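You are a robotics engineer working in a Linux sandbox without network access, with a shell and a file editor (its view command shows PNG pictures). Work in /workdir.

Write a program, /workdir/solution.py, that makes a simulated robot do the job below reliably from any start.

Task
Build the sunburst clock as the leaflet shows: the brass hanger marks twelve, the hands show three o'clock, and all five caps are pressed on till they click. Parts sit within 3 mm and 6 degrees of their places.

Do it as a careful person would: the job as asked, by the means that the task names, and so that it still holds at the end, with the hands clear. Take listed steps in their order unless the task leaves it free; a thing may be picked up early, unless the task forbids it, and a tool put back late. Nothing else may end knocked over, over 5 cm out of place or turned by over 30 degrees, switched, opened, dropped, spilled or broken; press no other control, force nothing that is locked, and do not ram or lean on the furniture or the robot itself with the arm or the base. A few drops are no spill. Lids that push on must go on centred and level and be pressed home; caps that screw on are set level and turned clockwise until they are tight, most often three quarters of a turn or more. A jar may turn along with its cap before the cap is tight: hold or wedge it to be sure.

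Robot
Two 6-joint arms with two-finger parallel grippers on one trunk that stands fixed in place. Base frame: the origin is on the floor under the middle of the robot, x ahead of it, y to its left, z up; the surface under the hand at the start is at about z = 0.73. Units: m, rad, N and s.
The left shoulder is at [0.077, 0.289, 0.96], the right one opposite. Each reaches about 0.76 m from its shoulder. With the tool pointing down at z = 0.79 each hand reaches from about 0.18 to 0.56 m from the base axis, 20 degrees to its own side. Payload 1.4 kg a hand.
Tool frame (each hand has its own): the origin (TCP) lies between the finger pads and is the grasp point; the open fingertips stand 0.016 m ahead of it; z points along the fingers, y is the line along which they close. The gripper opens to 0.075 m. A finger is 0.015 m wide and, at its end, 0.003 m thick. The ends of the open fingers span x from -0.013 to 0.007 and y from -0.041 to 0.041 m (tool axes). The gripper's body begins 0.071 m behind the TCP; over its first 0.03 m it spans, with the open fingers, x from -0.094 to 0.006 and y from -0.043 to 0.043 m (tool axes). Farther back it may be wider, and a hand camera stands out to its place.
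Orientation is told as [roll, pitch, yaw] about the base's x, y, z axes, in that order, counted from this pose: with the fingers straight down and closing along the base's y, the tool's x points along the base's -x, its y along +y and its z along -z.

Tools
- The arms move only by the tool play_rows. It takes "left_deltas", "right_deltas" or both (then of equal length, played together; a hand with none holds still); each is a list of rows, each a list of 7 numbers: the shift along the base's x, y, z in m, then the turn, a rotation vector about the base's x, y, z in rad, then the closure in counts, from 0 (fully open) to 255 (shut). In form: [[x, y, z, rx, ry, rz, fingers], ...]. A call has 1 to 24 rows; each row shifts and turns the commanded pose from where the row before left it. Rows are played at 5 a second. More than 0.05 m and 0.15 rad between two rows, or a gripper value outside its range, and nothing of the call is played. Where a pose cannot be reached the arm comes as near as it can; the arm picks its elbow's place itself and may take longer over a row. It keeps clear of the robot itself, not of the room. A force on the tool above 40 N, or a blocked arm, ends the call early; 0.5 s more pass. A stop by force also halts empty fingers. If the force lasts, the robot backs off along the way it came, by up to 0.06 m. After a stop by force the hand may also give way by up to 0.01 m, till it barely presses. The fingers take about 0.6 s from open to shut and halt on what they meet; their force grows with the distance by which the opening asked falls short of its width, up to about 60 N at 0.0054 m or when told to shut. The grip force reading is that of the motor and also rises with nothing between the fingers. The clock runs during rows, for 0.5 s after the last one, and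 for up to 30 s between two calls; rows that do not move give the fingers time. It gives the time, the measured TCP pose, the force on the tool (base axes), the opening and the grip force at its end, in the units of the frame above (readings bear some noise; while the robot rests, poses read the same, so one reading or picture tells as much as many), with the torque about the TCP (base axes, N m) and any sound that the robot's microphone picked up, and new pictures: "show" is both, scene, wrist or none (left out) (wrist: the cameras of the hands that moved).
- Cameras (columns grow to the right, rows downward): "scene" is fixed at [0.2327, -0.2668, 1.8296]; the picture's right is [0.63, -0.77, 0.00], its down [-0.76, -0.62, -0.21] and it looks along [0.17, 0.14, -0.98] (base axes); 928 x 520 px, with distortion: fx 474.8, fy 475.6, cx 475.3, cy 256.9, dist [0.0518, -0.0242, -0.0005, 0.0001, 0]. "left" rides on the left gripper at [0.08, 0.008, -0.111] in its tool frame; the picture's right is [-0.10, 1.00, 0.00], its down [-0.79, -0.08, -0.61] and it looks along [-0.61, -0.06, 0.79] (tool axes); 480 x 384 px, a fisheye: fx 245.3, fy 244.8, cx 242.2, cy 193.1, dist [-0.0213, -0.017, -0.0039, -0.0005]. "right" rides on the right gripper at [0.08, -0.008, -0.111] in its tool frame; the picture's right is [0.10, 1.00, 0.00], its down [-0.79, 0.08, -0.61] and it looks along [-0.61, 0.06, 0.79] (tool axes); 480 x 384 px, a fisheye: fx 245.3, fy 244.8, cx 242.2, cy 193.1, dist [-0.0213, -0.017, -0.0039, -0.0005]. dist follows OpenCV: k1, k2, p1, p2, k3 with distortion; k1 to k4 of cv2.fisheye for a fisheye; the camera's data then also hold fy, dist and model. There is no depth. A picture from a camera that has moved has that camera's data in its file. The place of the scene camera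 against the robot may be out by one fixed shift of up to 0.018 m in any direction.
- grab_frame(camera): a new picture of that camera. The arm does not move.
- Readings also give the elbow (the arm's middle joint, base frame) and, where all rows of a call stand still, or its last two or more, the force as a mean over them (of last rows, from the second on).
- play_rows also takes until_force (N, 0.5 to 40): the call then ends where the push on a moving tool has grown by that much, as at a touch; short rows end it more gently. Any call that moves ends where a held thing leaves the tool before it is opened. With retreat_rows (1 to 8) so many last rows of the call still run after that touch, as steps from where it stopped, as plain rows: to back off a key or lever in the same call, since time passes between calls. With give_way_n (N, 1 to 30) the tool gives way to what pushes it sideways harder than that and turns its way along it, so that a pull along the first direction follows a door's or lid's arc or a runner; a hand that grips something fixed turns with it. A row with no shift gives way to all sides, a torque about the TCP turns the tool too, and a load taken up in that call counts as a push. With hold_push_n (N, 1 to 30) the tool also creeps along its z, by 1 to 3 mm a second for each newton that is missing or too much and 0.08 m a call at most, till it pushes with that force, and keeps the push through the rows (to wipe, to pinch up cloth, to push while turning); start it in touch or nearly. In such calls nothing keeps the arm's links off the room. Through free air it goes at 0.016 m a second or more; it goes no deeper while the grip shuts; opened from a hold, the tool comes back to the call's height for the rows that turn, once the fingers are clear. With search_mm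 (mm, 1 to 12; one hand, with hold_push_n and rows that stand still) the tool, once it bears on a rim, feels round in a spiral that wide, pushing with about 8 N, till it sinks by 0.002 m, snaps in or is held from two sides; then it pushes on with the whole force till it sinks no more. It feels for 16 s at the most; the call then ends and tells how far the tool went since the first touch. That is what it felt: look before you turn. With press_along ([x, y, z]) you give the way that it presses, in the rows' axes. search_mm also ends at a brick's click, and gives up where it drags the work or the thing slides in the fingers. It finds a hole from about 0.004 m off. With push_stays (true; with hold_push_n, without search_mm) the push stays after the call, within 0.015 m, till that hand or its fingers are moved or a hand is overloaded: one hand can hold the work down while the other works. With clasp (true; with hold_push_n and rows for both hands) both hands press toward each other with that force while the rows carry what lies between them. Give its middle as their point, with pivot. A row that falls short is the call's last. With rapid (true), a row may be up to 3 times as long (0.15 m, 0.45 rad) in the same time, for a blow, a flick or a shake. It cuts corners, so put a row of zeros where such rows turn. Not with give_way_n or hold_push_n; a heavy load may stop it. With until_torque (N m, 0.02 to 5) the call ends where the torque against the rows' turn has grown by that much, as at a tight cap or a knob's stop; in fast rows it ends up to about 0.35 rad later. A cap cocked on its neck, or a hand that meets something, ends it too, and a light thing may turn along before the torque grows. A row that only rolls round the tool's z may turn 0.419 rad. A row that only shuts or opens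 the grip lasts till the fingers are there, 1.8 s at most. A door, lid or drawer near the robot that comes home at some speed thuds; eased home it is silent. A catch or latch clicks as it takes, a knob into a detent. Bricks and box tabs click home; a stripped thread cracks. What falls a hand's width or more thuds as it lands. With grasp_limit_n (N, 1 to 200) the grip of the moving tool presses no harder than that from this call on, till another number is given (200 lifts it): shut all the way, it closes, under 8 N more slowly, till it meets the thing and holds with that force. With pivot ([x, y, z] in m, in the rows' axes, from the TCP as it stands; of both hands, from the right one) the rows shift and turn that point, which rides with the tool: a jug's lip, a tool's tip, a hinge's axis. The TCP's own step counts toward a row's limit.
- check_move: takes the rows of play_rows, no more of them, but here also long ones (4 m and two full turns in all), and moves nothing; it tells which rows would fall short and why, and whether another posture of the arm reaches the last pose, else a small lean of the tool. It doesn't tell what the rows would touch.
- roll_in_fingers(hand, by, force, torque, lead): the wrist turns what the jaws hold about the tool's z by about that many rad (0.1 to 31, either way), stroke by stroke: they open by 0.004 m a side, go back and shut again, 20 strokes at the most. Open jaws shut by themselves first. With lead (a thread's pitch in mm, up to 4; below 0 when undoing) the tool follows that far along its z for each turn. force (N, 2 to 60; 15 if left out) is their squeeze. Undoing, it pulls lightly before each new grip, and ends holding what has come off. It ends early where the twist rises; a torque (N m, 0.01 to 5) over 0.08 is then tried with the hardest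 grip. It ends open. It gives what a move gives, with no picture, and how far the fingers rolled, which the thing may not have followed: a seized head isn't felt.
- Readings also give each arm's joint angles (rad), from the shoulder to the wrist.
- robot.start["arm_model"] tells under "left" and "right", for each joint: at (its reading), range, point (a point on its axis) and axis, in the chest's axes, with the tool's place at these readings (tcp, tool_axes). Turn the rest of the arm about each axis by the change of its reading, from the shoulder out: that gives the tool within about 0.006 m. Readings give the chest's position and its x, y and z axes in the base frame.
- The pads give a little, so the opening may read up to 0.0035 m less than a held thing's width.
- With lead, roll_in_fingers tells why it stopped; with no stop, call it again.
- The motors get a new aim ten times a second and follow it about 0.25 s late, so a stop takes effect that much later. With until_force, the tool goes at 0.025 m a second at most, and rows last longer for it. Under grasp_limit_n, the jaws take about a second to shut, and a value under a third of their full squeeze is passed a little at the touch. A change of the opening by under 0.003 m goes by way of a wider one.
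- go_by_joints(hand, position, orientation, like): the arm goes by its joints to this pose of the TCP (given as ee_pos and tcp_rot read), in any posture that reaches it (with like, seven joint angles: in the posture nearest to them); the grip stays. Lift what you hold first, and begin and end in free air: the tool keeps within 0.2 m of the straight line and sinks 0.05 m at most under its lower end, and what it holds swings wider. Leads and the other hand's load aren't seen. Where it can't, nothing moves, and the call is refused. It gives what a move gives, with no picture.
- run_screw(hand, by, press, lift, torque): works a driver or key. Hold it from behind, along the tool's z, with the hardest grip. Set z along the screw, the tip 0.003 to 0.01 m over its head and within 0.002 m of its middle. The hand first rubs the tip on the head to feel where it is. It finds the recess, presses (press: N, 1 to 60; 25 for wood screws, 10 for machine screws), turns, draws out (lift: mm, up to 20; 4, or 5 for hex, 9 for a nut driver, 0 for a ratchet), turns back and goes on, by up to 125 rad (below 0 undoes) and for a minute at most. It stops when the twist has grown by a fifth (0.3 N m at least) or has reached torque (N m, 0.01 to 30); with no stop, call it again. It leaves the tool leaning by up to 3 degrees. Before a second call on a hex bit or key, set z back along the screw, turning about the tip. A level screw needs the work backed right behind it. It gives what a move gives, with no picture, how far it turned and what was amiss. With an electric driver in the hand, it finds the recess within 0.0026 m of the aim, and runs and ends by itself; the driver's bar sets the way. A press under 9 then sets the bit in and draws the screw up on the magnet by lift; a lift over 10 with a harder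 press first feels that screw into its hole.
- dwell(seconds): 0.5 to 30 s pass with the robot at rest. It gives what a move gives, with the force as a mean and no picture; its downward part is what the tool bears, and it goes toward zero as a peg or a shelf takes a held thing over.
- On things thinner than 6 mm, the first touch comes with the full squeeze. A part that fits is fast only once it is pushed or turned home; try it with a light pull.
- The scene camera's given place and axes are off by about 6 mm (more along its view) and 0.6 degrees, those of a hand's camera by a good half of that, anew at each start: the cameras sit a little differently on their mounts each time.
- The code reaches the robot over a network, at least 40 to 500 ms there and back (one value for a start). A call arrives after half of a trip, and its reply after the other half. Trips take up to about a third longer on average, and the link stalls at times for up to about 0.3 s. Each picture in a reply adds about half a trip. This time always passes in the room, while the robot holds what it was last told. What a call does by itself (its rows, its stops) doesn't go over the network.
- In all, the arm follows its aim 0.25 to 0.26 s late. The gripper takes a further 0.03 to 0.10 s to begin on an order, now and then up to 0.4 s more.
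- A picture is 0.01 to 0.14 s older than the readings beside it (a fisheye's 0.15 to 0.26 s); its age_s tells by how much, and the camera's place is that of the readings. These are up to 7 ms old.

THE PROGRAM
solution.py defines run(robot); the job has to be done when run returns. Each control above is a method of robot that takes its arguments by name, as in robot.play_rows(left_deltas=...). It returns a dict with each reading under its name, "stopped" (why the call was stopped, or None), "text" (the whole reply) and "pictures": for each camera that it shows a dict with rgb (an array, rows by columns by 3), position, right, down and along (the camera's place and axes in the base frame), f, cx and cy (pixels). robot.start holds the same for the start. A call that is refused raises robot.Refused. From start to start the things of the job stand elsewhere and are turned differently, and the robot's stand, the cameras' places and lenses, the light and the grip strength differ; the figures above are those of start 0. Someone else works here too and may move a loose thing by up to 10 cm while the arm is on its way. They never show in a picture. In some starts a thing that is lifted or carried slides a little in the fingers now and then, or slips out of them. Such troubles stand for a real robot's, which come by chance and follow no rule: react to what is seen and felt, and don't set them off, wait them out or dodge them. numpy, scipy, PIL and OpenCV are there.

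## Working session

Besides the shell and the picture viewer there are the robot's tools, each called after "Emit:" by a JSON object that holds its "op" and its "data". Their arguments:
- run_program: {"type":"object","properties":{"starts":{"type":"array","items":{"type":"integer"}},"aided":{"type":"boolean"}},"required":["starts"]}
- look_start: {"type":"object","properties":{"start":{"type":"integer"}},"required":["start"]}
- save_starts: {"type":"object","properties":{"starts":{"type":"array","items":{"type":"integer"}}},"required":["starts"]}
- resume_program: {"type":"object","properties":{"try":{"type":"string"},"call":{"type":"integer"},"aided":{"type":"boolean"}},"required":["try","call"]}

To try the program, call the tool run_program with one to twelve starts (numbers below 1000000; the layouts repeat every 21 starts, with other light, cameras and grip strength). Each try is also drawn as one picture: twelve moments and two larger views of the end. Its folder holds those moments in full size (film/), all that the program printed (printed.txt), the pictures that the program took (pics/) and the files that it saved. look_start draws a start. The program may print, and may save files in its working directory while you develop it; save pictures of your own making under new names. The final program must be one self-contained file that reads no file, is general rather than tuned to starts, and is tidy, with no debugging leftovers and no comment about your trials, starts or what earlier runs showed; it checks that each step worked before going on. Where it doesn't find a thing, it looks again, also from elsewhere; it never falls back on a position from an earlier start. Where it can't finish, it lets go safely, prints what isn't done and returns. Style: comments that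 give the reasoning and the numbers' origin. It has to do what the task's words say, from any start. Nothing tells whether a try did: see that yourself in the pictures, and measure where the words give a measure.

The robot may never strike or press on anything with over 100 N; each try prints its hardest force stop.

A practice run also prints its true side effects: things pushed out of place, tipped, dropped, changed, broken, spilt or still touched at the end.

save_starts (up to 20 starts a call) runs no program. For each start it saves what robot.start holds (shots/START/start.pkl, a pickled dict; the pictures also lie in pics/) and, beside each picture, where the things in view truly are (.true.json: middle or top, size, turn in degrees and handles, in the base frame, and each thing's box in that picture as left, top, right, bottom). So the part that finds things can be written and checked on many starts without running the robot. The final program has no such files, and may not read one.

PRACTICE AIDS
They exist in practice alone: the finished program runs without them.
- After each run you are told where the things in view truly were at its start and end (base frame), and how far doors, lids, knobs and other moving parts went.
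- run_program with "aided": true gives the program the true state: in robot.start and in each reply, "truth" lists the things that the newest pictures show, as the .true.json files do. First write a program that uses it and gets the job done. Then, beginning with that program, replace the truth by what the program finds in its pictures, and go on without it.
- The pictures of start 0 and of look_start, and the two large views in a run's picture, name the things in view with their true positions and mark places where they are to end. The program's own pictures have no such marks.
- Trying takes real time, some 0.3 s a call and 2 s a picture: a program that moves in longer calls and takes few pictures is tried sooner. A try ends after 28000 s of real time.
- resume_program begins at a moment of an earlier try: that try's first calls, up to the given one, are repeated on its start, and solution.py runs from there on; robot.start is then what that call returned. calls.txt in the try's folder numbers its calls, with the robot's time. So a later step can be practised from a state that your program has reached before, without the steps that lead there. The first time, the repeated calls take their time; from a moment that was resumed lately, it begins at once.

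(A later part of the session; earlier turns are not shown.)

View /tmp/end030.png

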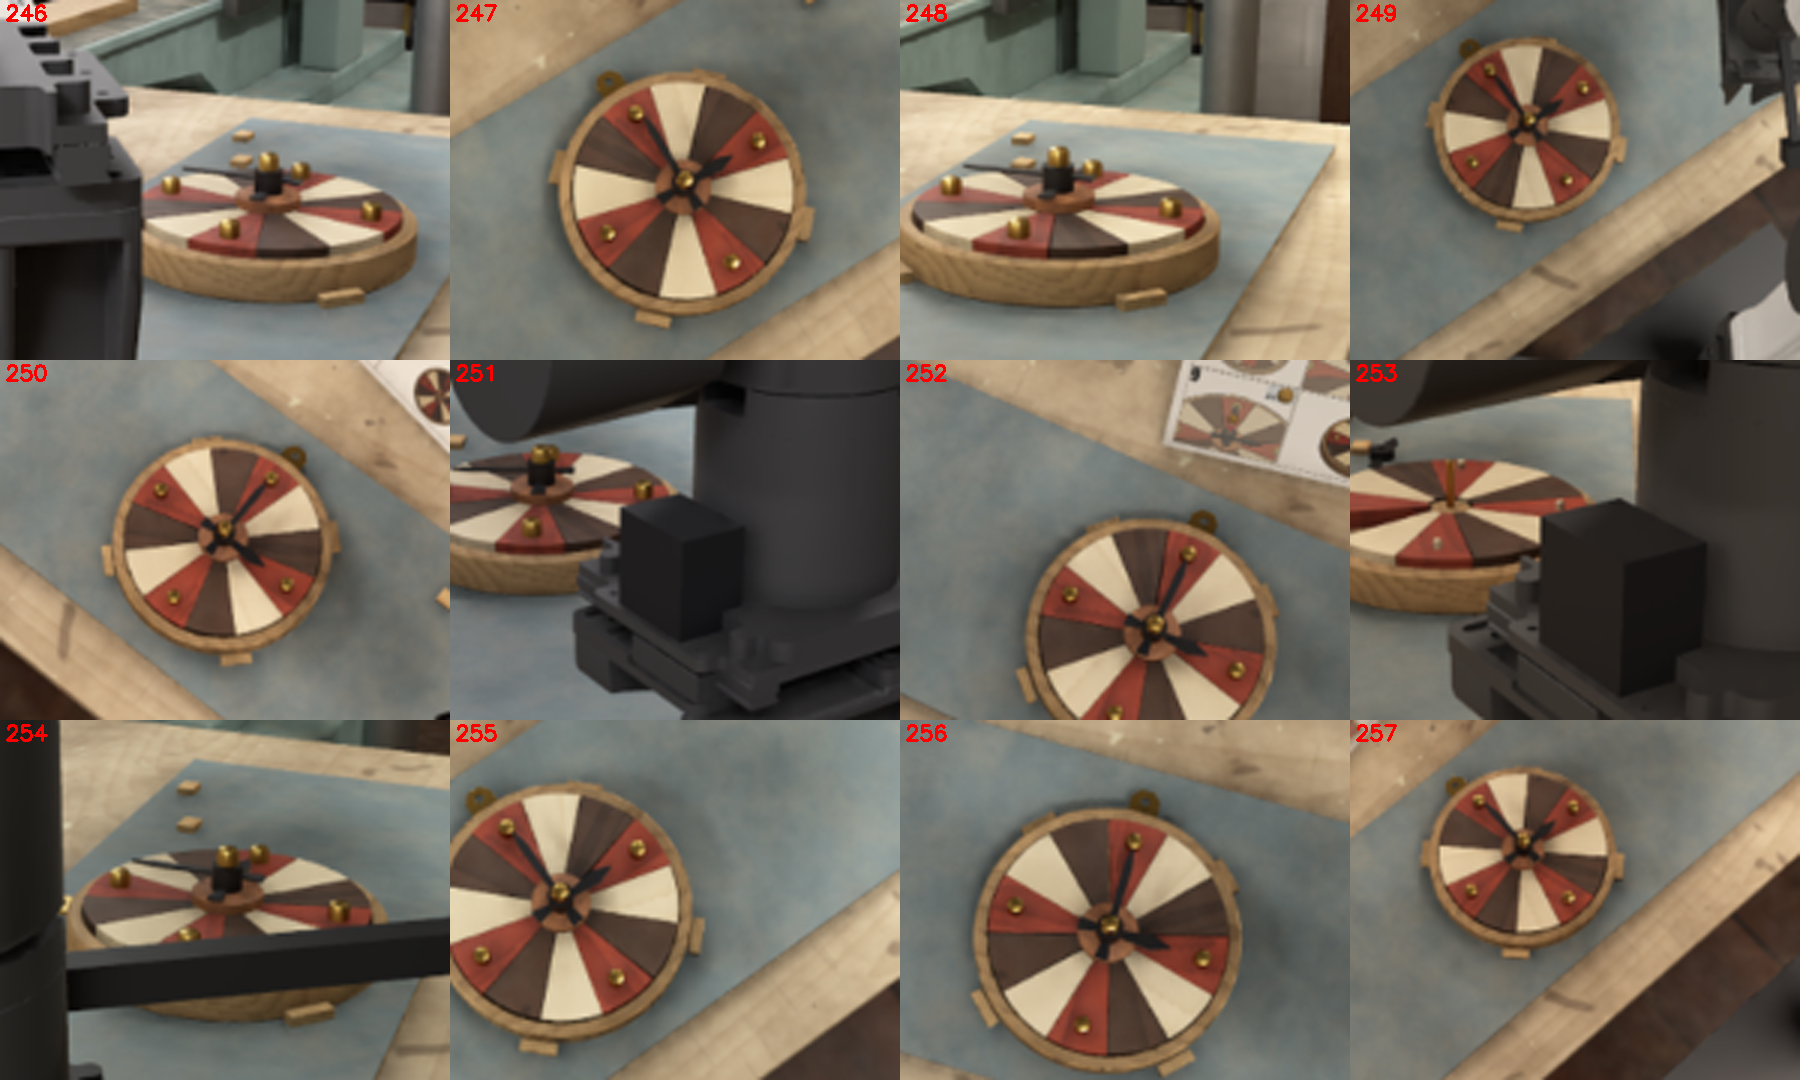

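View /tmp/last030.png

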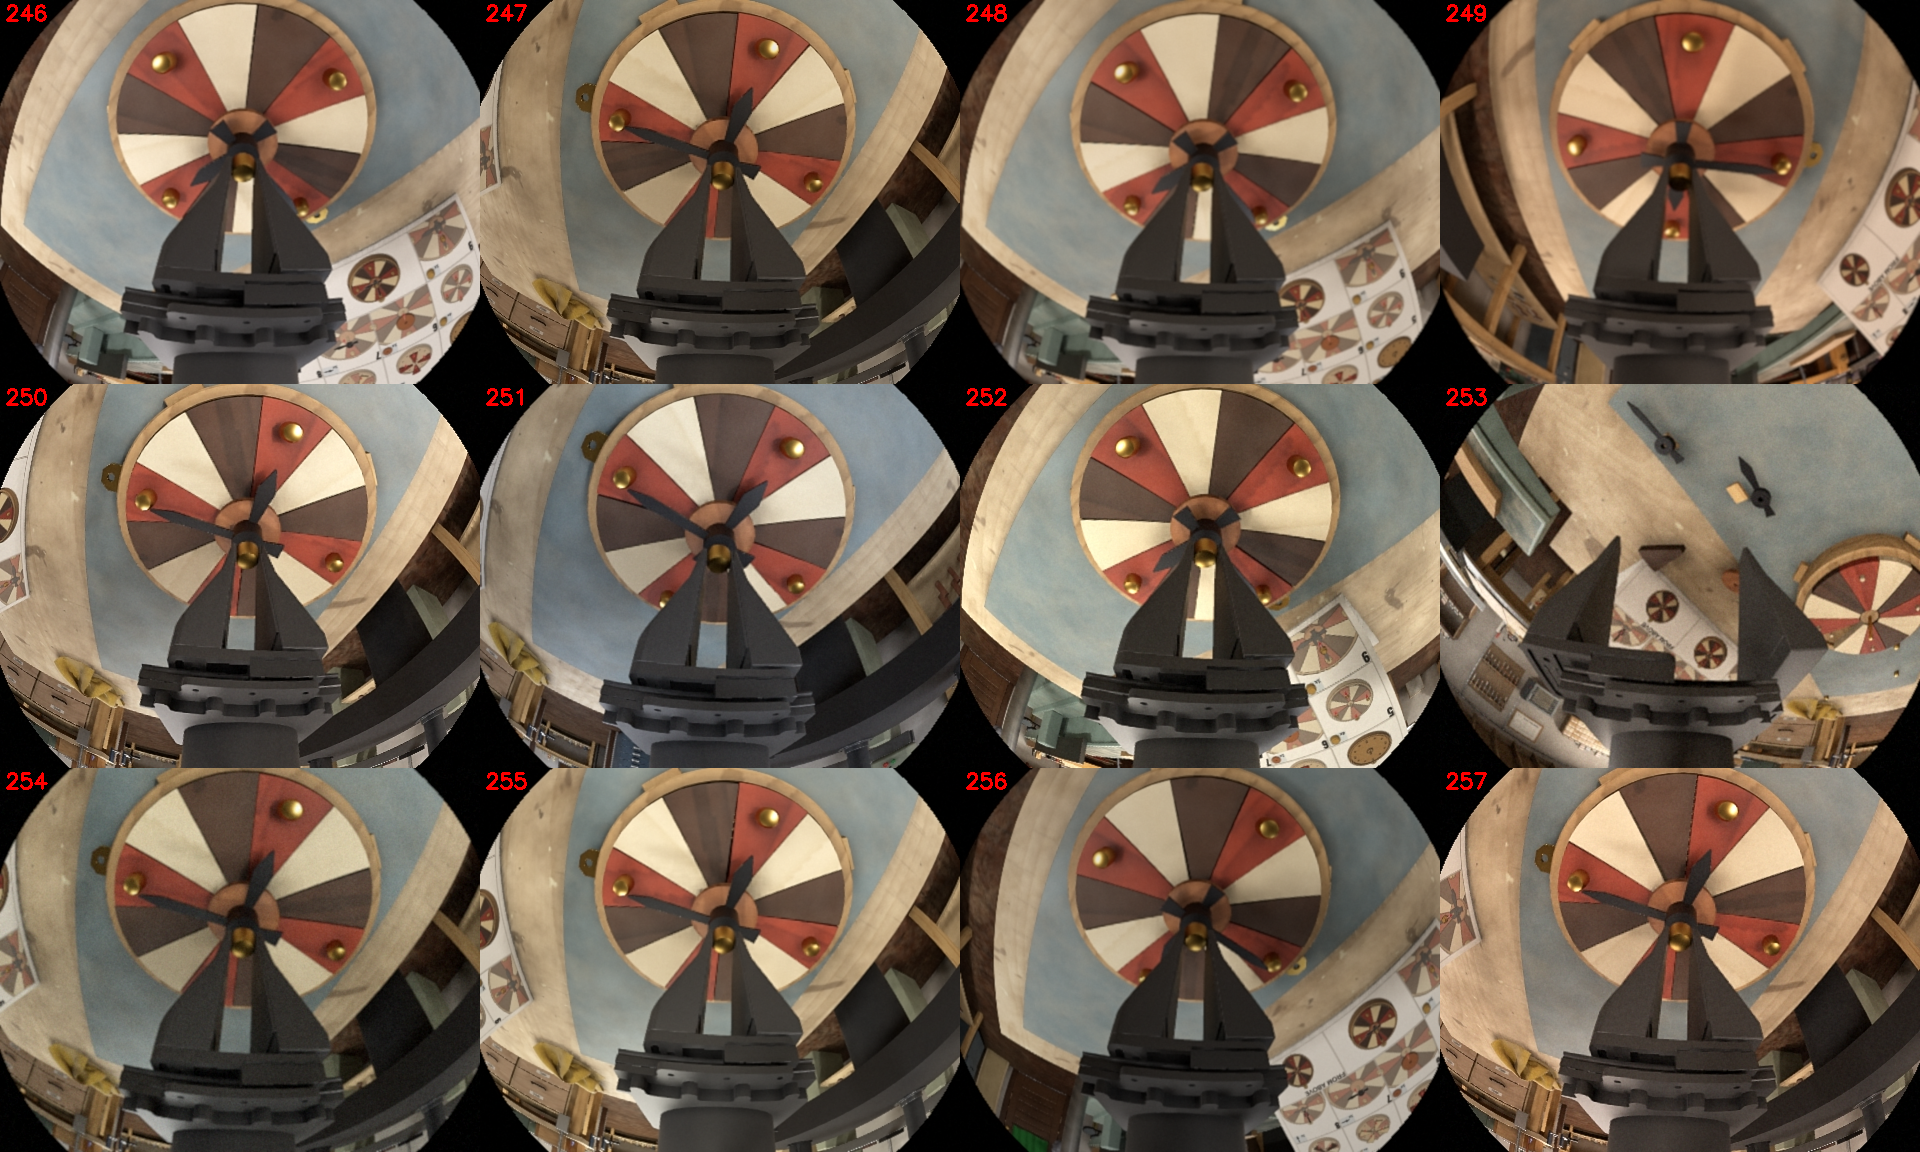

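View /workdir/runs/030_start253/film.png

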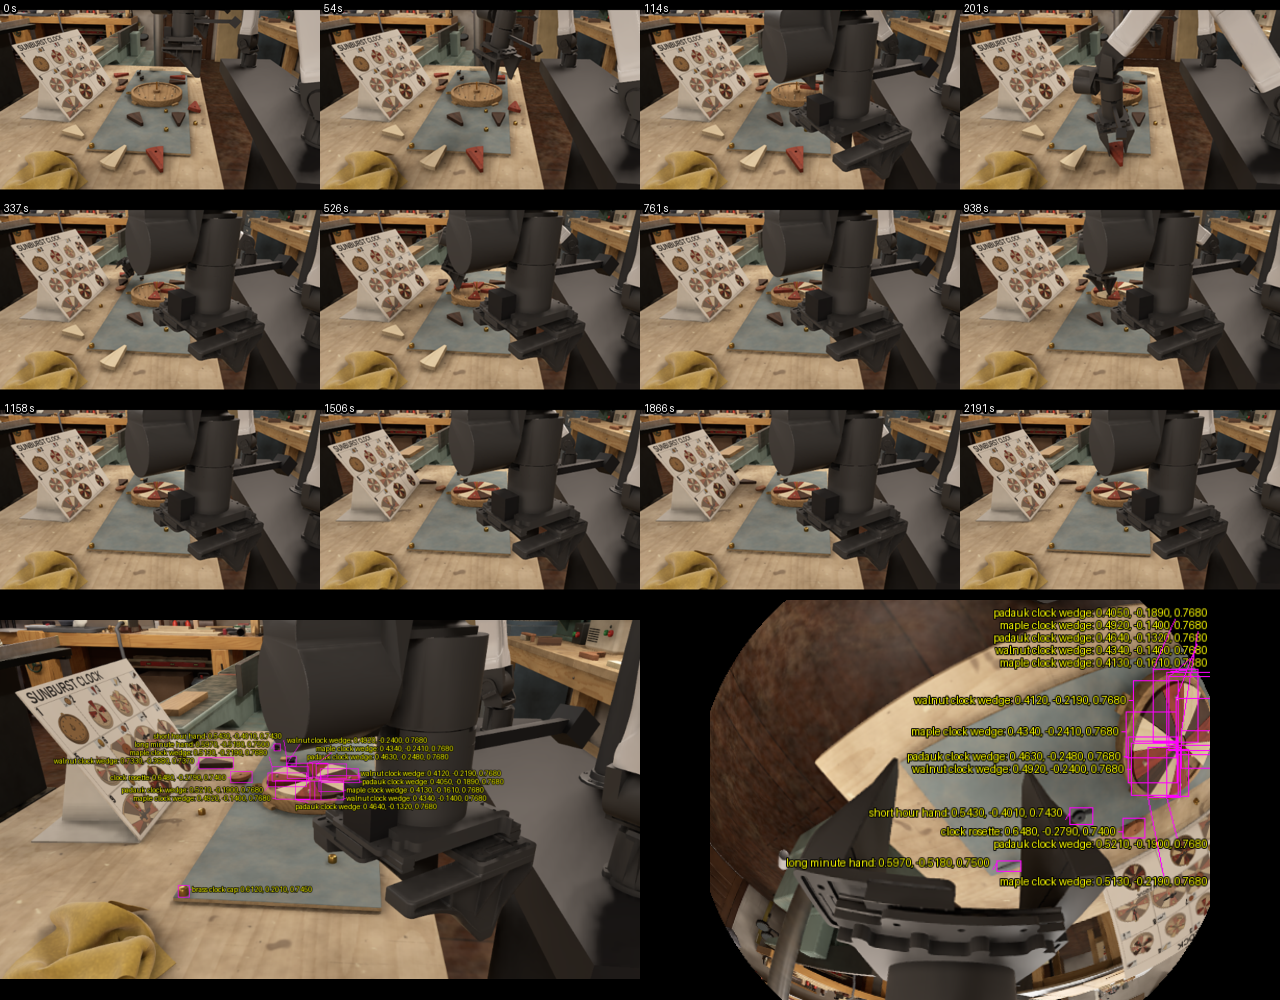

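```bash
cd /workdir && cat src/70_grasps.py
```

```text
# ---------------------------------------------------------------- grasps

def gripper_points():
    """Points on the gripper's outside: x, y, z, the share of the opening that adds to y, and the room asked for."""
    depths = np.array([16, 12, 8, 4.4, -3, -10, -16, -23, -31, -40, -47, -54]) * MM
    front, inner, outer = (np.interp(-depths, -FINGER[:, 0], FINGER[:, k]) for k in (1, 2, 3))
    room = np.interp(-depths, [-0.005, 0.03], [1.2 * MM, 6 * MM])
    finger = [np.c_[x, side * y, depths, np.full(12, side / 2), room] for side in (1, -1)
              for x, y in ((front, inner), (front, outer), (np.full(12, FINGER_BACK), outer), (front / 2 + 0.003, outer))]
    body = [(x, y, z, 0, 0.008) for x in np.linspace(-0.094, 0.006, 5) for y in (-0.043, 0, 0.043) for z in (-0.071, -0.11)]
    ball = [(x, y, np.cos(angle)) for angle in np.array([35, 65, 95]) * DEG for x, y in circle(np.sin(angle), 8)] + [(0, 0, 1)]
    camera = [(*np.array([0.083, 0, -0.116]) + 0.028 * np.array(point), 0, 0.004) for point in ball]
    bracket = [(x, y, -0.1, 0, 0.02) for x in (0.025, 0.045) for y in (-0.012, 0.012)]
    return np.vstack(finger + [body, camera, bracket])


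GRIPPER = gripper_points()


def lowest_point(tool, width):
    local = GRIPPER[:, :3] + np.multiply.outer(width, GRIPPER[:, 3])[..., None] * (0, 1, 0)
    return apply(tool, local)[..., 2].min(-1)


class Obstacles:
    """A map of heights, widened by 2 mm for the fingertips and by 8 mm for the rest of the gripper."""

    def __init__(self, heights):
        self.near, self.wider, self.far = (cv2.dilate(heights, disc(by * MM)) for by in (2, 4, 8))

    def room(self, tools, width, tips=None):
        """Height to spare under the gripper at each pose of the tool."""
        local = GRIPPER[:, :3] + np.multiply.outer(width, GRIPPER[:, 3])[..., None] * (0, 1, 0)
        points = apply(tools, local)
        at = cells(points)
        below = np.where(GRIPPER[:, 2] > 0, (self.near if tips is None else tips)[at], self.far[at])
        return (points[..., 2] - below - GRIPPER[:, 4]).min(-1)


def pinch(lean, side=0.0):
    """The tool with the middle of its fingertips at the origin, closing along y and leaning towards x."""
    return rx(side) @ ry(-lean) @ DOWN @ shift(-MM, 0, -FINGER_TIP)


def tipped(kind, in_hand):
    """A held part's orientation once the tool has gone from one end of its lean to the other: by up to 79 degrees for a cap,
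    and by 108 for a wedge, which then stands on its point and keeps the gripper off the ground."""
    leans_out = inverse(in_hand)[2, 0] < 0
    return pinch((-63 if kind.upright in WEDGES else -34 if leans_out else 45) * DEG) @ in_hand


Grasps = namedtuple("Grasps", "pose width fine cost")
LEANS = (-26, -15, -11, -7, -4, 0, 4, 7, 11, 15, 22, 28, 34, 40, 45)
GROUNDED = 1.5  # mm; a grasp planned this low is made with the fingertips resting on the ground, so that height errors don't count


def grasp_table(kind):
    """Ways to hold a part: the tool's pose in its frame, the width held, whether it can be fitted or righted so, a cost."""
    # Each way: where along the part, the fingertips' height, the turn against the part (degrees), fine, cost.
    is_wedge = kind.upright in WEDGES
    if is_wedge:
        # Maple and walnut are taken near their top, so that the fingers stay above their neighbours on the clock.
        ways = [(-7, z, 0, True, cost) for z, cost in ([(5, 0)] if kind is PADAUK else [(8, 0), (6.7, 0.3)]) + [(10, 0.5)]]
        if kind is not kind.upright:
            ways = [(3, GROUNDED, 0, True, 0)]
        # Gripped askew by 30 degrees, a wedge jams between the pads' slanted edges and is squeezed out.
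        ways += [(x, z, turn, False, abs(x + 4) / 40 + (z > GROUNDED) + (turn / 20) ** 2) for x in (5, -4, -14, -26)
                 for z in (GROUNDED, 6) for turn in (0, 10, -10, 20, -20)]
    elif kind in HANDS:
        # Turned further than 30 degrees the fingers come over the blade, which is 2 mm high.
        ways = [(0, 3 if abs(turn) < 40 else 4.5, turn, abs(turn) < 40, abs(turn) / 40) for turn in range(-75, 91, 15)]
    elif kind is LYING_CAP:
        ways = [(0, GROUNDED, turn, turn == 0, abs(turn) / 20) for turn in (0, 20, -20, 70, -70, 90)]
    elif kind is UPTURNED_CAP:
        ways = [(0, GROUNDED, 0, True, 0)]
    else:
        ways = [(0, 3.2, 0, True, 0), (0, GROUNDED, 0, False, 0)]
    pad = np.array([(x, 0, z) for z in np.arange(16, -11, -0.5) * MM
                    for x in np.linspace(np.interp(z, FINGER[::-1, 0], FINGER[::-1, 1]), FINGER_BACK, 17)])
    rows = []
    for (x, z, turn, fine, cost), flip, lean in product(ways, [0] if kind.is_round else [0, 180], LEANS):
        if abs(lean) in (4, 11) and not (fine and is_wedge):
            continue
        frame = shift(x * MM) @ rz((turn + flip) * DEG)
        touching = apply(pinch(lean * DEG), pad)
        lift = z * MM - touching[:, 2].min()
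        touching = (touching + (0, 0, lift))[touching[:, 2] + lift < kind.height]
        # The pads, which may lean, are set with the middle of what touches at the chosen place.
        along = (touching[:, 0].min() + touching[:, 0].max()) / 2 * (is_wedge or kind is kind.upright and abs(lean) > 25)
        solid = apply(inverse(frame), kind.tops[kind.tops[:, 2] > z * MM])
        across = solid[abs(solid[:, 0]) < np.ptp(touching[:, 0]) / 2, 1]
        width = np.ptp(across) + MM
        # A wedge is pinched only where the pads end towards its wide end. Held by less than 3 mm there, it is squeezed out.
        outward = touching[:, 0] * np.cos(flip * DEG)
        shortfall = max(0, 4.4 - (kind.height - touching[outward > outward.max() - 5 * MM, 2].min()) / MM) * is_wedge
        for side in (0,) if fine and is_wedge else (0, -10, 10):
            pose = frame @ shift(-along, (across.min() + across.max()) / 2, lift + (width / 2 + 0.002) * abs(np.sin(side * DEG))) \
                @ pinch(lean * DEG, side * DEG)
            depth = kind.height - touching[abs(touching[:, 0] - along) < 3 * MM, 2].min(initial=1) - width * abs(np.sin(side * DEG))
            if kind is kind.upright:
                # A shallow grip, or one that has to press, holds only with the fingers nearly upright.
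                most = 15 if fine and kind in (*INLAYS, CAP) else 30
                suits, price = abs(lean) <= most, (lean / 45) ** 2 if z == GROUNDED else (lean / 30) ** 2 + 1.5 * (abs(lean) == most)
            elif is_wedge:
                # Only fingers that lean fully, from the wide end's side, can tip a wedge far enough.
                suits, price = lean == max(LEANS) and flip == 180, (lean / 45) ** 2
            else:
                # Tipped by 70 degrees or less, a cap comes to rest on its shoulder or falls back.
                suits = not -25 < lean < 35 and tipped(kind, inverse(pose))[2, :3] @ kind.crown > kind.crown[2] + 0.5
                price = 2 * (suits and lean < 45)
            if width < FULL_WIDTH - 8 * MM and depth > 2 * MM and shortfall < 1.4:
                price += cost + abs(side) / 7 + max(2 * shortfall, 4 - depth / MM)
                # Fingers that lean far lose a wedge unless they take it level and near its middle;
                # from its point's side they also have to be low and straight.
                price += 4 * (is_wedge and lean > 30 and (x < -10 or side != 0 or flip == 0 and (z > GROUNDED or abs(turn) > 10)))
                rows.append((pose, width, fine and side == 0 and suits, price))
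    return Grasps(*map(np.array, zip(*rows)))


def is_grounded(grasp, width):
    return lowest_point(grasp, width) < (GROUNDED + 0.7) * MM


def turned(kind, pose):
    """The poses at which a part looks the same."""
    return pose @ rz(np.arange(0, 360, 15) * DEG if kind.is_round else np.zeros(1))


def effort(arm, tools, rise, care=0.3):
    """A cost for reaching poses of the tool and for rising from them. It grows towards the joints' limits and the trunk,
    and, by the care that the work needs, as the elbow stretches: the tool's height then scatters more and more."""
    q = arm.joints(tools)
    margin = np.minimum(arm.chain.margin(q), arm.chain.margin(arm.joints(shift(z=rise) @ tools)))
    # The robot keeps camera, gripper and wrist 0.18 m ahead of its middle, and the camera off the forearm.
    ends = apply(tools, np.array([(0.09, 0, -0.111), (-0.1, 0, -0.09), -arm.chain.tcp]))
    margin = np.minimum(margin, 5 * np.maximum(ends[..., 0] - 0.195, abs(ends[..., 1]) - 0.36).min(-1))
    margin = np.minimum(margin, 2.8 - q[..., 2] + q[..., 3])
    scatter = (0.6 / np.sin(np.clip(q[..., 2], 0.2, np.pi / 2))) ** 4
    folded = 8 * np.maximum(q[..., 2] - 2.2, 0)  # the forearm nears the trunk
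    return np.where(margin > 0.02, 0.08 / (np.maximum(margin, 0) + 0.03) + np.minimum(care * scatter, 6) + folded, np.inf)


def pick_costs(arm, poses, grasps, obstacles):
    """For each way of holding a part and each of its equal poses: the cost of picking it so, and the opening to come with."""
    tools = poses @ grasps.pose[:, None]
    grounded = is_grounded(grasps.pose, grasps.width)[:, None]
    cost = effort(arm, tools, 15 * MM, np.where(grounded, 0.1, np.where(grasps.fine[:, None], 1.5, 0.3))) + grasps.cost[:, None]
    ok = np.isfinite(cost)
    tools[..., 2, 3] += 2 * MM * grounded  # the ground is no obstacle to these, even if the part seems a little lower than it is
    tools, width = tools[ok], np.broadcast_to(grasps.width[:, None], ok.shape)[ok]
    extra, opening = np.full(len(tools), np.inf), np.zeros(cost.shape)
    closes = obstacles.room(tools, width) > 0
    # A wide opening and room beside the fingers forgive more.
    for gap, tips, price in ((3.5 * MM, obstacles.near, 1.6), (3.5 * MM, obstacles.wider, 0.8), (7 * MM, obstacles.wider, 0)):
        wide = np.minimum(width + 2 * gap, FULL_WIDTH)
        fits = closes & (obstacles.room(tools, wide, tips) > 0)
        extra[fits] = price
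        opening[ok] = np.where(fits, wide, opening[ok])
    cost[ok] += extra
    return cost, opening


def place_costs(arm, poses, in_hand, width, obstacles, rise, care):
    """The cost of leaving a part at poses (second axis), for each way it is held (first axis)."""
    tools = poses @ inverse(in_hand)[:, None]
    cost = effort(arm, tools, rise, care)
    ok = np.isfinite(cost)
    width = np.broadcast_to(np.reshape(width, (-1, 1)), ok.shape)[ok]
    cost[ok] += np.where(np.minimum(obstacles.room(tools[ok], width), obstacles.room(tools[ok], width + 8 * MM)) > 0, 0, np.inf)
    return cost


# A part's level frames at every 5 mm of a shove, the point of its outline that is pushed, and the direction, in its frame.
Slide = namedtuple("Slide", "frames contact direction is_turn")


def slides(kind, pose, heights, stride):
    """The ways in which there is room to shove a part, with lengths that are so many steps apart."""
    level = shift(*pose[:3, 3]) @ rz(heading(pose))
    underside = apply(inverse(level) @ pose, kind.tops * (1, 1, 0))
    # It may slide on over a step that it already rests on, but not up a new one, nor up one that it only seems to overlap.
    step_top = min(heights[cells(apply(level, underside))].max(), pose[2, 3] + underside[:, 2].max() + 2 * MM)
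    ways = [(kind.middle, shift(*step), False) for step in circle(5 * MM, 16)]
    # Pushed near one end, a wedge turns about the other.
    ways += [(np.array([x, 0]), shift(pivot) @ rz(sign * 5 * MM / (x - pivot)) @ shift(-pivot), True)
             for x, pivot in np.array([(-42, 17), (8, -60)]) * MM for sign in (1, -1) if kind.upright in WEDGES]
    for start, step, is_turn in ways:
        direction = unit(apply(step, np.r_[start, 0])[:2] - start)
        line = start - np.arange(80)[:, None] * MM * direction
        frames = level @ np.array([np.linalg.matrix_power(step, n) for n in range(16 if is_turn else 27)])
        points = apply(frames, underside)
        overlap = (heights[cells(points)] > np.maximum(points[..., 2], step_top) + MM).sum(1)
        for count in range(np.cumprod(overlap <= overlap[0]).sum(), 3, -stride):
            yield Slide(frames[:count], line[kind.shape.top(line) > 0][-1], direction, is_turn)


def touch_poses(arm, point):
    """Poses at which the shut fingertips touch a level surface at a point, with a cost that grows with their lean."""
    lean, roll = np.array(list(product(range(0, 60, 5), range(-90, 91, 30)))).T * DEG
    outward = point[:2] - arm.chain.root[:2]
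    tools = rz(np.arctan2(outward[1], outward[0])) @ ry(-lean) @ rz(roll) @ DOWN
    tips = apply(tools, GRIPPER[GRIPPER[:, 2] == GRIPPER[:, 2].max(), :3])
    lowest = np.exp(-(tips[..., 2:] - tips[..., 2:].min(1, keepdims=True)) / (0.3 * MM))
    return shift(*(point - (tips * lowest).sum(1) / lowest.sum(1)).T) @ tools, (lean / 0.7) ** 2
```

```bash
cd /workdir && sed -n 1,290p src/80_job.py
```

```text
# ---------------------------------------------------------------- the job

# Places to look from, about each shoulder: azimuth towards the other arm, radius, height over the table, lean, roll, tilt.
SURVEY = {"right": [(22, 0.36, 0.19, 12, 0, 0), (25, 0.40, 0.17, 12, 60, 0), (42, 0.44, 0.17, 15, 80, 0), (40, 0.27, 0.17, 0, 25, 0),
                    (5, 0.24, 0.17, -5, 0, 0), (-30, 0.24, 0.17, -5, 0, 0), (-62, 0.26, 0.17, 0, -25, 0), (-62, 0.45, 0.17, 15, -70, 0),
                    (-42, 0.49, 0.16, 22, -60, 0), (-20, 0.50, 0.15, 25, -50, 0), (-12, 0.50, 0.15, 25, 50, 0),
                    (8, 0.50, 0.15, 25, 60, 0), (25, 0.44, 0.13, 10, -50, 15)],
          "left": [(40, 0.38, 0.19, 15, 0, 0), (50, 0.42, 0.17, 15, 45, 0), (52, 0.46, 0.15, 20, -30, -12), (30, 0.50, 0.15, 25, -50, 0),
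                   (18, 0.50, 0.15, 25, 55, 0), (-5, 0.47, 0.17, 20, 55, 0), (-5, 0.27, 0.17, 0, 0, 0), (30, 0.24, 0.17, -5, 0, 0)]}
PARKED = (-35, 0.28, 0.2, 0, 0, 0)
# A wedge that slides between fingers told to shut is shot away. Stopped at this share of its width, they move it 2 cm at most.
WEDGE_CLOSURE = 0.77
PATIENCE = 1500  # s that one part may take, fifteen times the usual

# A part's place on the clock; `pin` is how far its pin or the arbor reaches above its underside there.
Goal = namedtuple("Goal", "name pose pin")


def leaflet_steps(clock):
    """The kinds in the leaflet's order, each with its places."""
    def on_pins(hours, seat, top):
        return [Goal(f"at {hour or 12}", clock @ hour_frame(hour) @ shift(PIN_CIRCLE, 0, seat), top - seat) for hour in hours]

    def on_arbor(hour, seat):
        return [Goal("on the arbor", clock @ hour_frame(hour) @ shift(z=seat * MM), ARBOR_TOP - seat * MM)]

    return [(PADAUK, on_pins((0, 3, 6, 9), FLOOR, TALL_PIN)), (MAPLE, on_pins((1, 4, 7, 10), FLOOR, SHORT_PIN)),
            (WALNUT, on_pins((2, 5, 8, 11), FLOOR, SHORT_PIN)), (CAP, on_pins((0, 3, 6, 9), DIAL, TALL_PIN)),
            (ROSETTE, on_arbor(0, 35.3)), (HOUR_HAND, on_arbor(3, 45.2)), (MINUTE_HAND, on_arbor(0, 54.2)), (CAP, on_arbor(0, 63.5))]


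def is_over(part, goal):
    """A picture tells a place to some 3 mm. A wedge's turn on its pin is set right by its neighbours; a hand's is not."""
    step = difference(part.pose, goal.pose)
    return norm(step[:2]) < 4.5 * MM and (part.kind.is_round or abs(step[5]) < (4 if part.kind in HANDS else 9) * DEG)


def perched_on(seat):
    """Beside its hole a short pin holds a wedge up, with its point on the floor."""
    return seat @ shift(z=SHORT_PIN - FLOOR) @ ry(-np.arcsin((SHORT_PIN - FLOOR) / (PIN_CIRCLE - WEDGE_TIP)))


def about_shoulder(arm, azimuth, radius, height, lean, roll, tilt):
    inward = DEG if arm.side == "right" else -DEG
    return shift(*arm.chain.root[:2]) @ rz(azimuth * inward) @ shift(radius, 0, TABLE + height) \
        @ ry(-lean * DEG) @ rx(tilt * inward) @ rz(roll * inward) @ DOWN


class Load:
    """A part in the fingers: its pose in the tool's frame as it was gripped, and as it was last seen."""

    def __init__(self, part, in_hand, width, fine):
        self.part, self.kind, self.width, self.opening = part, part.kind, width, width + 8 * MM
        self.gripped = self.in_hand = in_hand
        self.is_to_be_tipped = fine and part.kind is not part.kind.upright

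    def tool_for(self, pose):
        return pose @ inverse(self.in_hand)

    def put_down(self):
        """How it comes to lie with its middle at the origin: its pose as it is let go, and its kind and pose once at rest."""
        kind, pose, turn, clearance = self.kind, shift(*-self.kind.middle), 0, 2 * MM
        if self.is_to_be_tipped:
            pose = tipped(kind, self.in_hand)
            corners, crown = apply(pose, kind.corners), pose[:3, :3] @ kind.crown
            if kind.upright is CAP:
                # Tipped by over 70 degrees a cap falls the rest of a quarter turn by itself.
                kind, turn = CAP if crown[2] > 0.7 else LYING_CAP, np.arctan2(crown[1], crown[0])
                pose = shift(*-corners[:, :2].mean(0), -corners[:, 2].min()) @ pose
            else:
                # From 8 degrees past the upright a wedge topples over its point, and through the open fingers.
                kind, turn, clearance, self.opening = kind.upright, heading(pose), 9 * MM, FULL_WIDTH
                point = apply(rz(turn), np.r_[WEDGE_TIP - PIN_CIRCLE - kind.middle[0], 0, 0])
                pose = shift(*point - corners[corners[:, 2].argmin()]) @ pose
        # If the part has rolled in the fingers, one of them may reach below it.
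        return shift(z=max(0, clearance - lowest_point(self.tool_for(pose), self.opening))) @ pose, kind, rz(turn) @ shift(*-kind.middle)


Plan = namedtuple("Plan", "cost part arm grasp width opening fine direct risk")


class Builder:
    """Surveys the table and then fits part after part. The right arm fits, since the base stands before it;
    a part that it can't take in a grasp that suits the clock is first laid out afresh by either arm."""

    def __init__(self, robot):
        self.arms = [Arm(robot, "right"), Arm(robot, "left")]
        self.fitter, self.active = self.arms[0], None
        self.world = self.load = None
        self.tables = {kind: grasp_table(kind) for upright in KINDS for kind in upright.postures}
        self.last_place, self.chance = np.zeros(3), np.random.default_rng(0)

    # ------------------------------------------------------------ looking

    def survey(self):
        """Calibrates each arm on the board and the base, and maps the table from the same pictures."""
        board, views = None, []
        for arm in self.arms:
            arm.regain_command()
        for arm, other in (self.arms, self.arms[::-1]):
            self.swing(other, other.joints(about_shoulder(other, *PARKED)))
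            own = []
            for place in SURVEY[arm.side]:
                self.swing(arm, arm.chain.joints(about_shoulder(arm, *place)))
                own.append(arm.photograph())
            calibration = arm.calibration
            calibration.learn_mount(own)
            board = rough_calibration(calibration, own, board)
            self.world = self.world or World(board)
            for _ in range(2):
                calibration.covariance = calibration.basis @ calibration.basis.T
                for view in own:
                    calibration.learn(view, self.world.landmarks, board, [(self.world.landmarks, board)])
            trace("calibrated", arm.side, calibration.errors[3:9] / DEG)  #DBG
            arm.white = self.world.white(own)
            for view in own:
                view.white = arm.white
            views += own
            self.active = arm
        self.world.learn_surroundings(views)
        self.world.search(views, 0.35)

    def swing(self, arm, q):
        """Goes to joint angles high above the table. If that is stopped, a picture from where the arm got to serves as well."""
        try:
            arm.follow(np.linspace(arm.q, q, 30), speed=0.2)
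        except Trouble:
            for one in self.arms:
                one.command = None
                one.regain_command()

    def look(self, arm, resting_at=None):
        """Takes a picture, places the arm by the board and the base in it, and measures how the load sits in the fingers."""
        view, world, load = arm.photograph(), self.world, self.load
        held = [(load.kind.shape, arm.pose @ load.in_hand)] if load else []
        scene = view, world.landmarks, world.board, world.blockers(arm.pose[:3, 3]) + world.blockers(world.board[:3, 3]) + held
        fit = arm.calibration.learn(*scene)
        if not fit:
            arm.calibration.learn(*scene)  # after a fit that failed, the search is wider
        before = arm.pose  #DBG
        arm.correction = view.pose @ inverse(arm.calibration.tool(view.q) @ arm.calibration.mount)
        trace("    look", fit and round(fit.support, 2), fit and fit.count, difference(arm.correction @ before, before) * SC)  #DBG
        known = len(world.parts)
        world.forget_moved(view, held)
        if resting_at is not None:
            load.gripped = inverse(arm.pose) @ shift(z=resting_at - (arm.pose @ load.gripped)[2, 3]) @ arm.pose @ load.gripped
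        if load:
            self.measure_load(arm, view)
        elif len(world.parts) < known:
            world.search([view], 0.55)
        return view

    def measure_load(self, arm, view):
        load, tool = self.load, arm.pose
        axes = np.kron(np.eye(2), tool[:3, :3])

        def fit_from(in_hand, scale, height=np.inf):
            # The pads fix a part across their faces far better than along them.
            prior = axes @ spread(np.array([1.5, 0.7, 1]) * MM * scale, np.array([1.2, 2.5, 1.5]) * DEG * scale) @ axes.T
            prior -= np.outer(prior[2], prior[2]) / (prior[2, 2] + height ** 2)
            return fit_edges(view, load.kind.shape, tool @ in_hand, prior, self.world.blockers(tool[:3, 3]))

        # A part's size in the picture tells its distance to 2 mm only; its height is known better from where it lay.
        fits = [fit_from(load.gripped, 1, 0.1 * MM)]
        # A cap mirrors what lies under it: its edges are faint, and they don't tell its tilt.
        if fits[0].support < (0.35 if load.kind.upright is CAP else 0.6):
            # The part has slid, or turned until its sides lie on the pads.
            upward = inverse(load.gripped)[:3, :3].T[:, 2]
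            starts = [load.in_hand, load.gripped]
            starts += [TIP @ nudge(np.eye(4), np.r_[0, 0, 0, upward * turn * DEG]) @ inverse(TIP) @ load.gripped
                       for turn in (-24, -12, 12, 24) if not load.kind.is_round and load.kind.upright is not CAP]
            fits += [fit_from(start, 2) for start in starts]
        # A freer fit gains up to 0.1 from shadows alone, and more by hiding edges behind other parts.
        fit = max(fits, key=lambda fit: fit.support * min((fit.count + 1) / (fits[0].count + 1), 1) + 0.11 * (fit is fits[0]))
        trace("    load", fits[0].support, fit.support, fit.count, difference(inverse(tool) @ fit.pose, load.gripped) * SC)  #DBG
        snap(view, "load", [(load.kind.shape, fit.pose, ()), (self.world.landmarks, self.world.board, self.world.blockers(tool[:3, 3]) + [(load.kind.shape, fit.pose)])], fit.pose[:3, 3])  #DBG
        if fit.support > 0.35:
            load.in_hand = inverse(tool) @ fit.pose
            if fit is not fits[0]:
                load.gripped = load.in_hand

    def find(self, kind, most=None):
        """Looks for a missing part from so many places at the most, first from where its last place is best seen."""
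        # Chance varies the places, so that a second search sees things in another light.
        places = [(arm, about_shoulder(arm, *place + self.chance.uniform(-1, 1, 6) * (5, 0, 0.015, 0, 12, 0)))
                  for arm in self.arms for place in SURVEY[arm.side]]

        def remoteness(item):
            camera = item[1] @ item[0].calibration.mount
            return norm(hit_level(camera[:3, 3], camera[:3, 2] - 0.4 * camera[:3, 1], BOARD_TOP) - self.last_place)

        places.sort(key=remoteness)
        views, missing = [], self.world.missing(kind)
        for arm, place in (places[:3] + sorted(places[3:], key=lambda item: item[0] is not places[2][0]))[:most]:
            self.travel(arm, place)
            views.append(self.look(arm))
            self.world.search(views[-1:], 0.55)
            if self.world.missing(kind) < missing:
                return
        self.world.search(views, 0.35, everywhere=most is None)

    def find_again(self, kind, view):
        """A part has slipped or has been moved; unknown, it could get in the way."""
        missing = self.world.missing(kind)
        self.world.search([view], 0.55)
        if self.world.missing(kind) == missing > 0:
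            self.find(kind, 3)

    def loose(self, kind):
        return [part for part in self.world.parts if part.kind.upright is kind and not part.fitted]

    # ------------------------------------------------------------ going from place to place

    def travel(self, arm, target):
        """Up, across and down, no higher than needed: a part that slips then has no long way to fall."""
        if self.active is not arm:
            self.park(self.active)
            self.active, arm.command = arm, None  # a stop of one arm also resets the other's command
        arm.regain_command()
        arm.forget_place()
        obstacles, start = Obstacles(self.world.heights()), arm.pose
        carried = apply(self.load.in_hand, self.load.kind.tops[::4] * (1, 1, 0)) if self.load else TIP[None, :3, 3]
        for z in TABLE + np.arange(0.03, 0.25, 0.008):
            ends = np.array([arm.raised(start, z), arm.raised(target, z)])
            even = np.linspace(*arm.joints(ends), 60)
            poses = arm.calibration.tool(even)
            swing = arm.joints(shift(z=np.linspace(*ends[:, 2, 3], 60) - poses[:, 2, 3]) @ poses)
            swing += np.maximum(even[:, 2].min() - swing[:, 2:3], 0) * DRAW_IN
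            poses = arm.calibration.tool(swing)
            points = apply(poses, carried)
            spare = (points[..., 2] - obstacles.far[cells(points)]).min() - (7 * MM if self.load else 0)
            # In motion the arm may hang 1 cm below its path, and a load may droop in the fingers.
            if min(obstacles.room(poses, arm.width, obstacles.far).min(), spare) > 0.011:
                break
        paths = [arm.line(start, ends[0]), swing, arm.line(ends[1], target)]
        arm.follow(*[path for path in paths if abs(path[-1] - path[0]).max() > 0.003], speed=0.13 if self.load else 0.18)
        # The soft arm comes to rest within about a centimetre.
        if norm(arm.miss(arm.calibration.tool(paths[-1][-1]))) > 25 * MM:
            arm.command = None
            raise Trouble(f"the {arm.side} arm didn't arrive")

    def park(self, arm):
        self.travel(arm, about_shoulder(arm, *PARKED))

    def rise(self, arm, by):
        arm.move(arm.raised(arm.pose, arm.pose[2, 3] + by))

    # ------------------------------------------------------------ choosing

    def near(self, part):
        return [arm for arm in self.arms if norm(part.middle[:2] - arm.chain.root[:2]) < 0.8]

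    def fit_costs(self, kind, goals, in_hand, width, obstacles):
        """For each way of holding a part, the costs of its goals, and of each pose that looks the same there.
        A wedge may be let go up to 9 mm above its seat, and an inlay comes in from at least 8 mm further out."""
        places = [shift(x * MM, 0, 9 * MM * (kind in WEDGES)) for x in ((0, 8) if kind in INLAYS else (0,))]
        costs = [[place_costs(self.fitter, turned(kind, goal.pose) @ place, in_hand, width, obstacles, goal.pin + 6 * MM, 1.5)
                  for place in places] for goal in goals]
        return np.max(costs, 1).swapaxes(0, 1)

    def grasp_values(self, kind, goals):
        """What remains to be paid after each grasp of a kind, if the part goes on at once."""
        table = self.tables[kind]
        values = np.where(table.fine, 0.0, np.inf)
        if kind is kind.upright and goals:
            obstacles = Obstacles(self.world.heights([part for part in self.world.parts if not part.fitted]))
            costs = self.fit_costs(kind, goals, inverse(table.pose[table.fine]), table.width[table.fine], obstacles)
            values[table.fine] = costs.min((1, 2))
        return values

    def plan(self, part, goals, without=()):
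        """The cheapest way to take a part: straight to a goal, or to lay it out afresh, which costs 4 more.
        The cost of the picking alone is its risk."""
        table, obstacles = self.tables[part.kind], Obstacles(self.world.heights([part, *without]))
        values, plans = self.grasp_values(part.kind, goals), []
        upright = part.kind is part.kind.upright
        for arm in self.near(part):
            costs, openings = pick_costs(arm, turned(part.kind, part.pose), table, obstacles)
            grasps = turned(part.kind, np.eye(4)) @ table.pose[:, None]
            for other, grasp in part.tried:
                step = difference(grasps, grasp)
                costs += (other is arm) * (0.25 + 1.25 * np.exp(-norm(step[..., 3:]) / 0.25))
            onward = values + (0 if upright else 4) if goals and (arm is self.fitter or not upright) else np.inf + values
            aside = (4 if upright else 8) + 3 * part.moves
            total = costs + np.minimum(onward, aside)[:, None] + 0.7 * (arm is not self.active)
            n, k = np.unravel_index(total.argmin(), total.shape)
            plans.append(Plan(total[n, k], part, arm, grasps[n, k], table.width[n], openings[n, k], table.fine[n],
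                              upright and onward[n] < aside, costs[n, k]))
```

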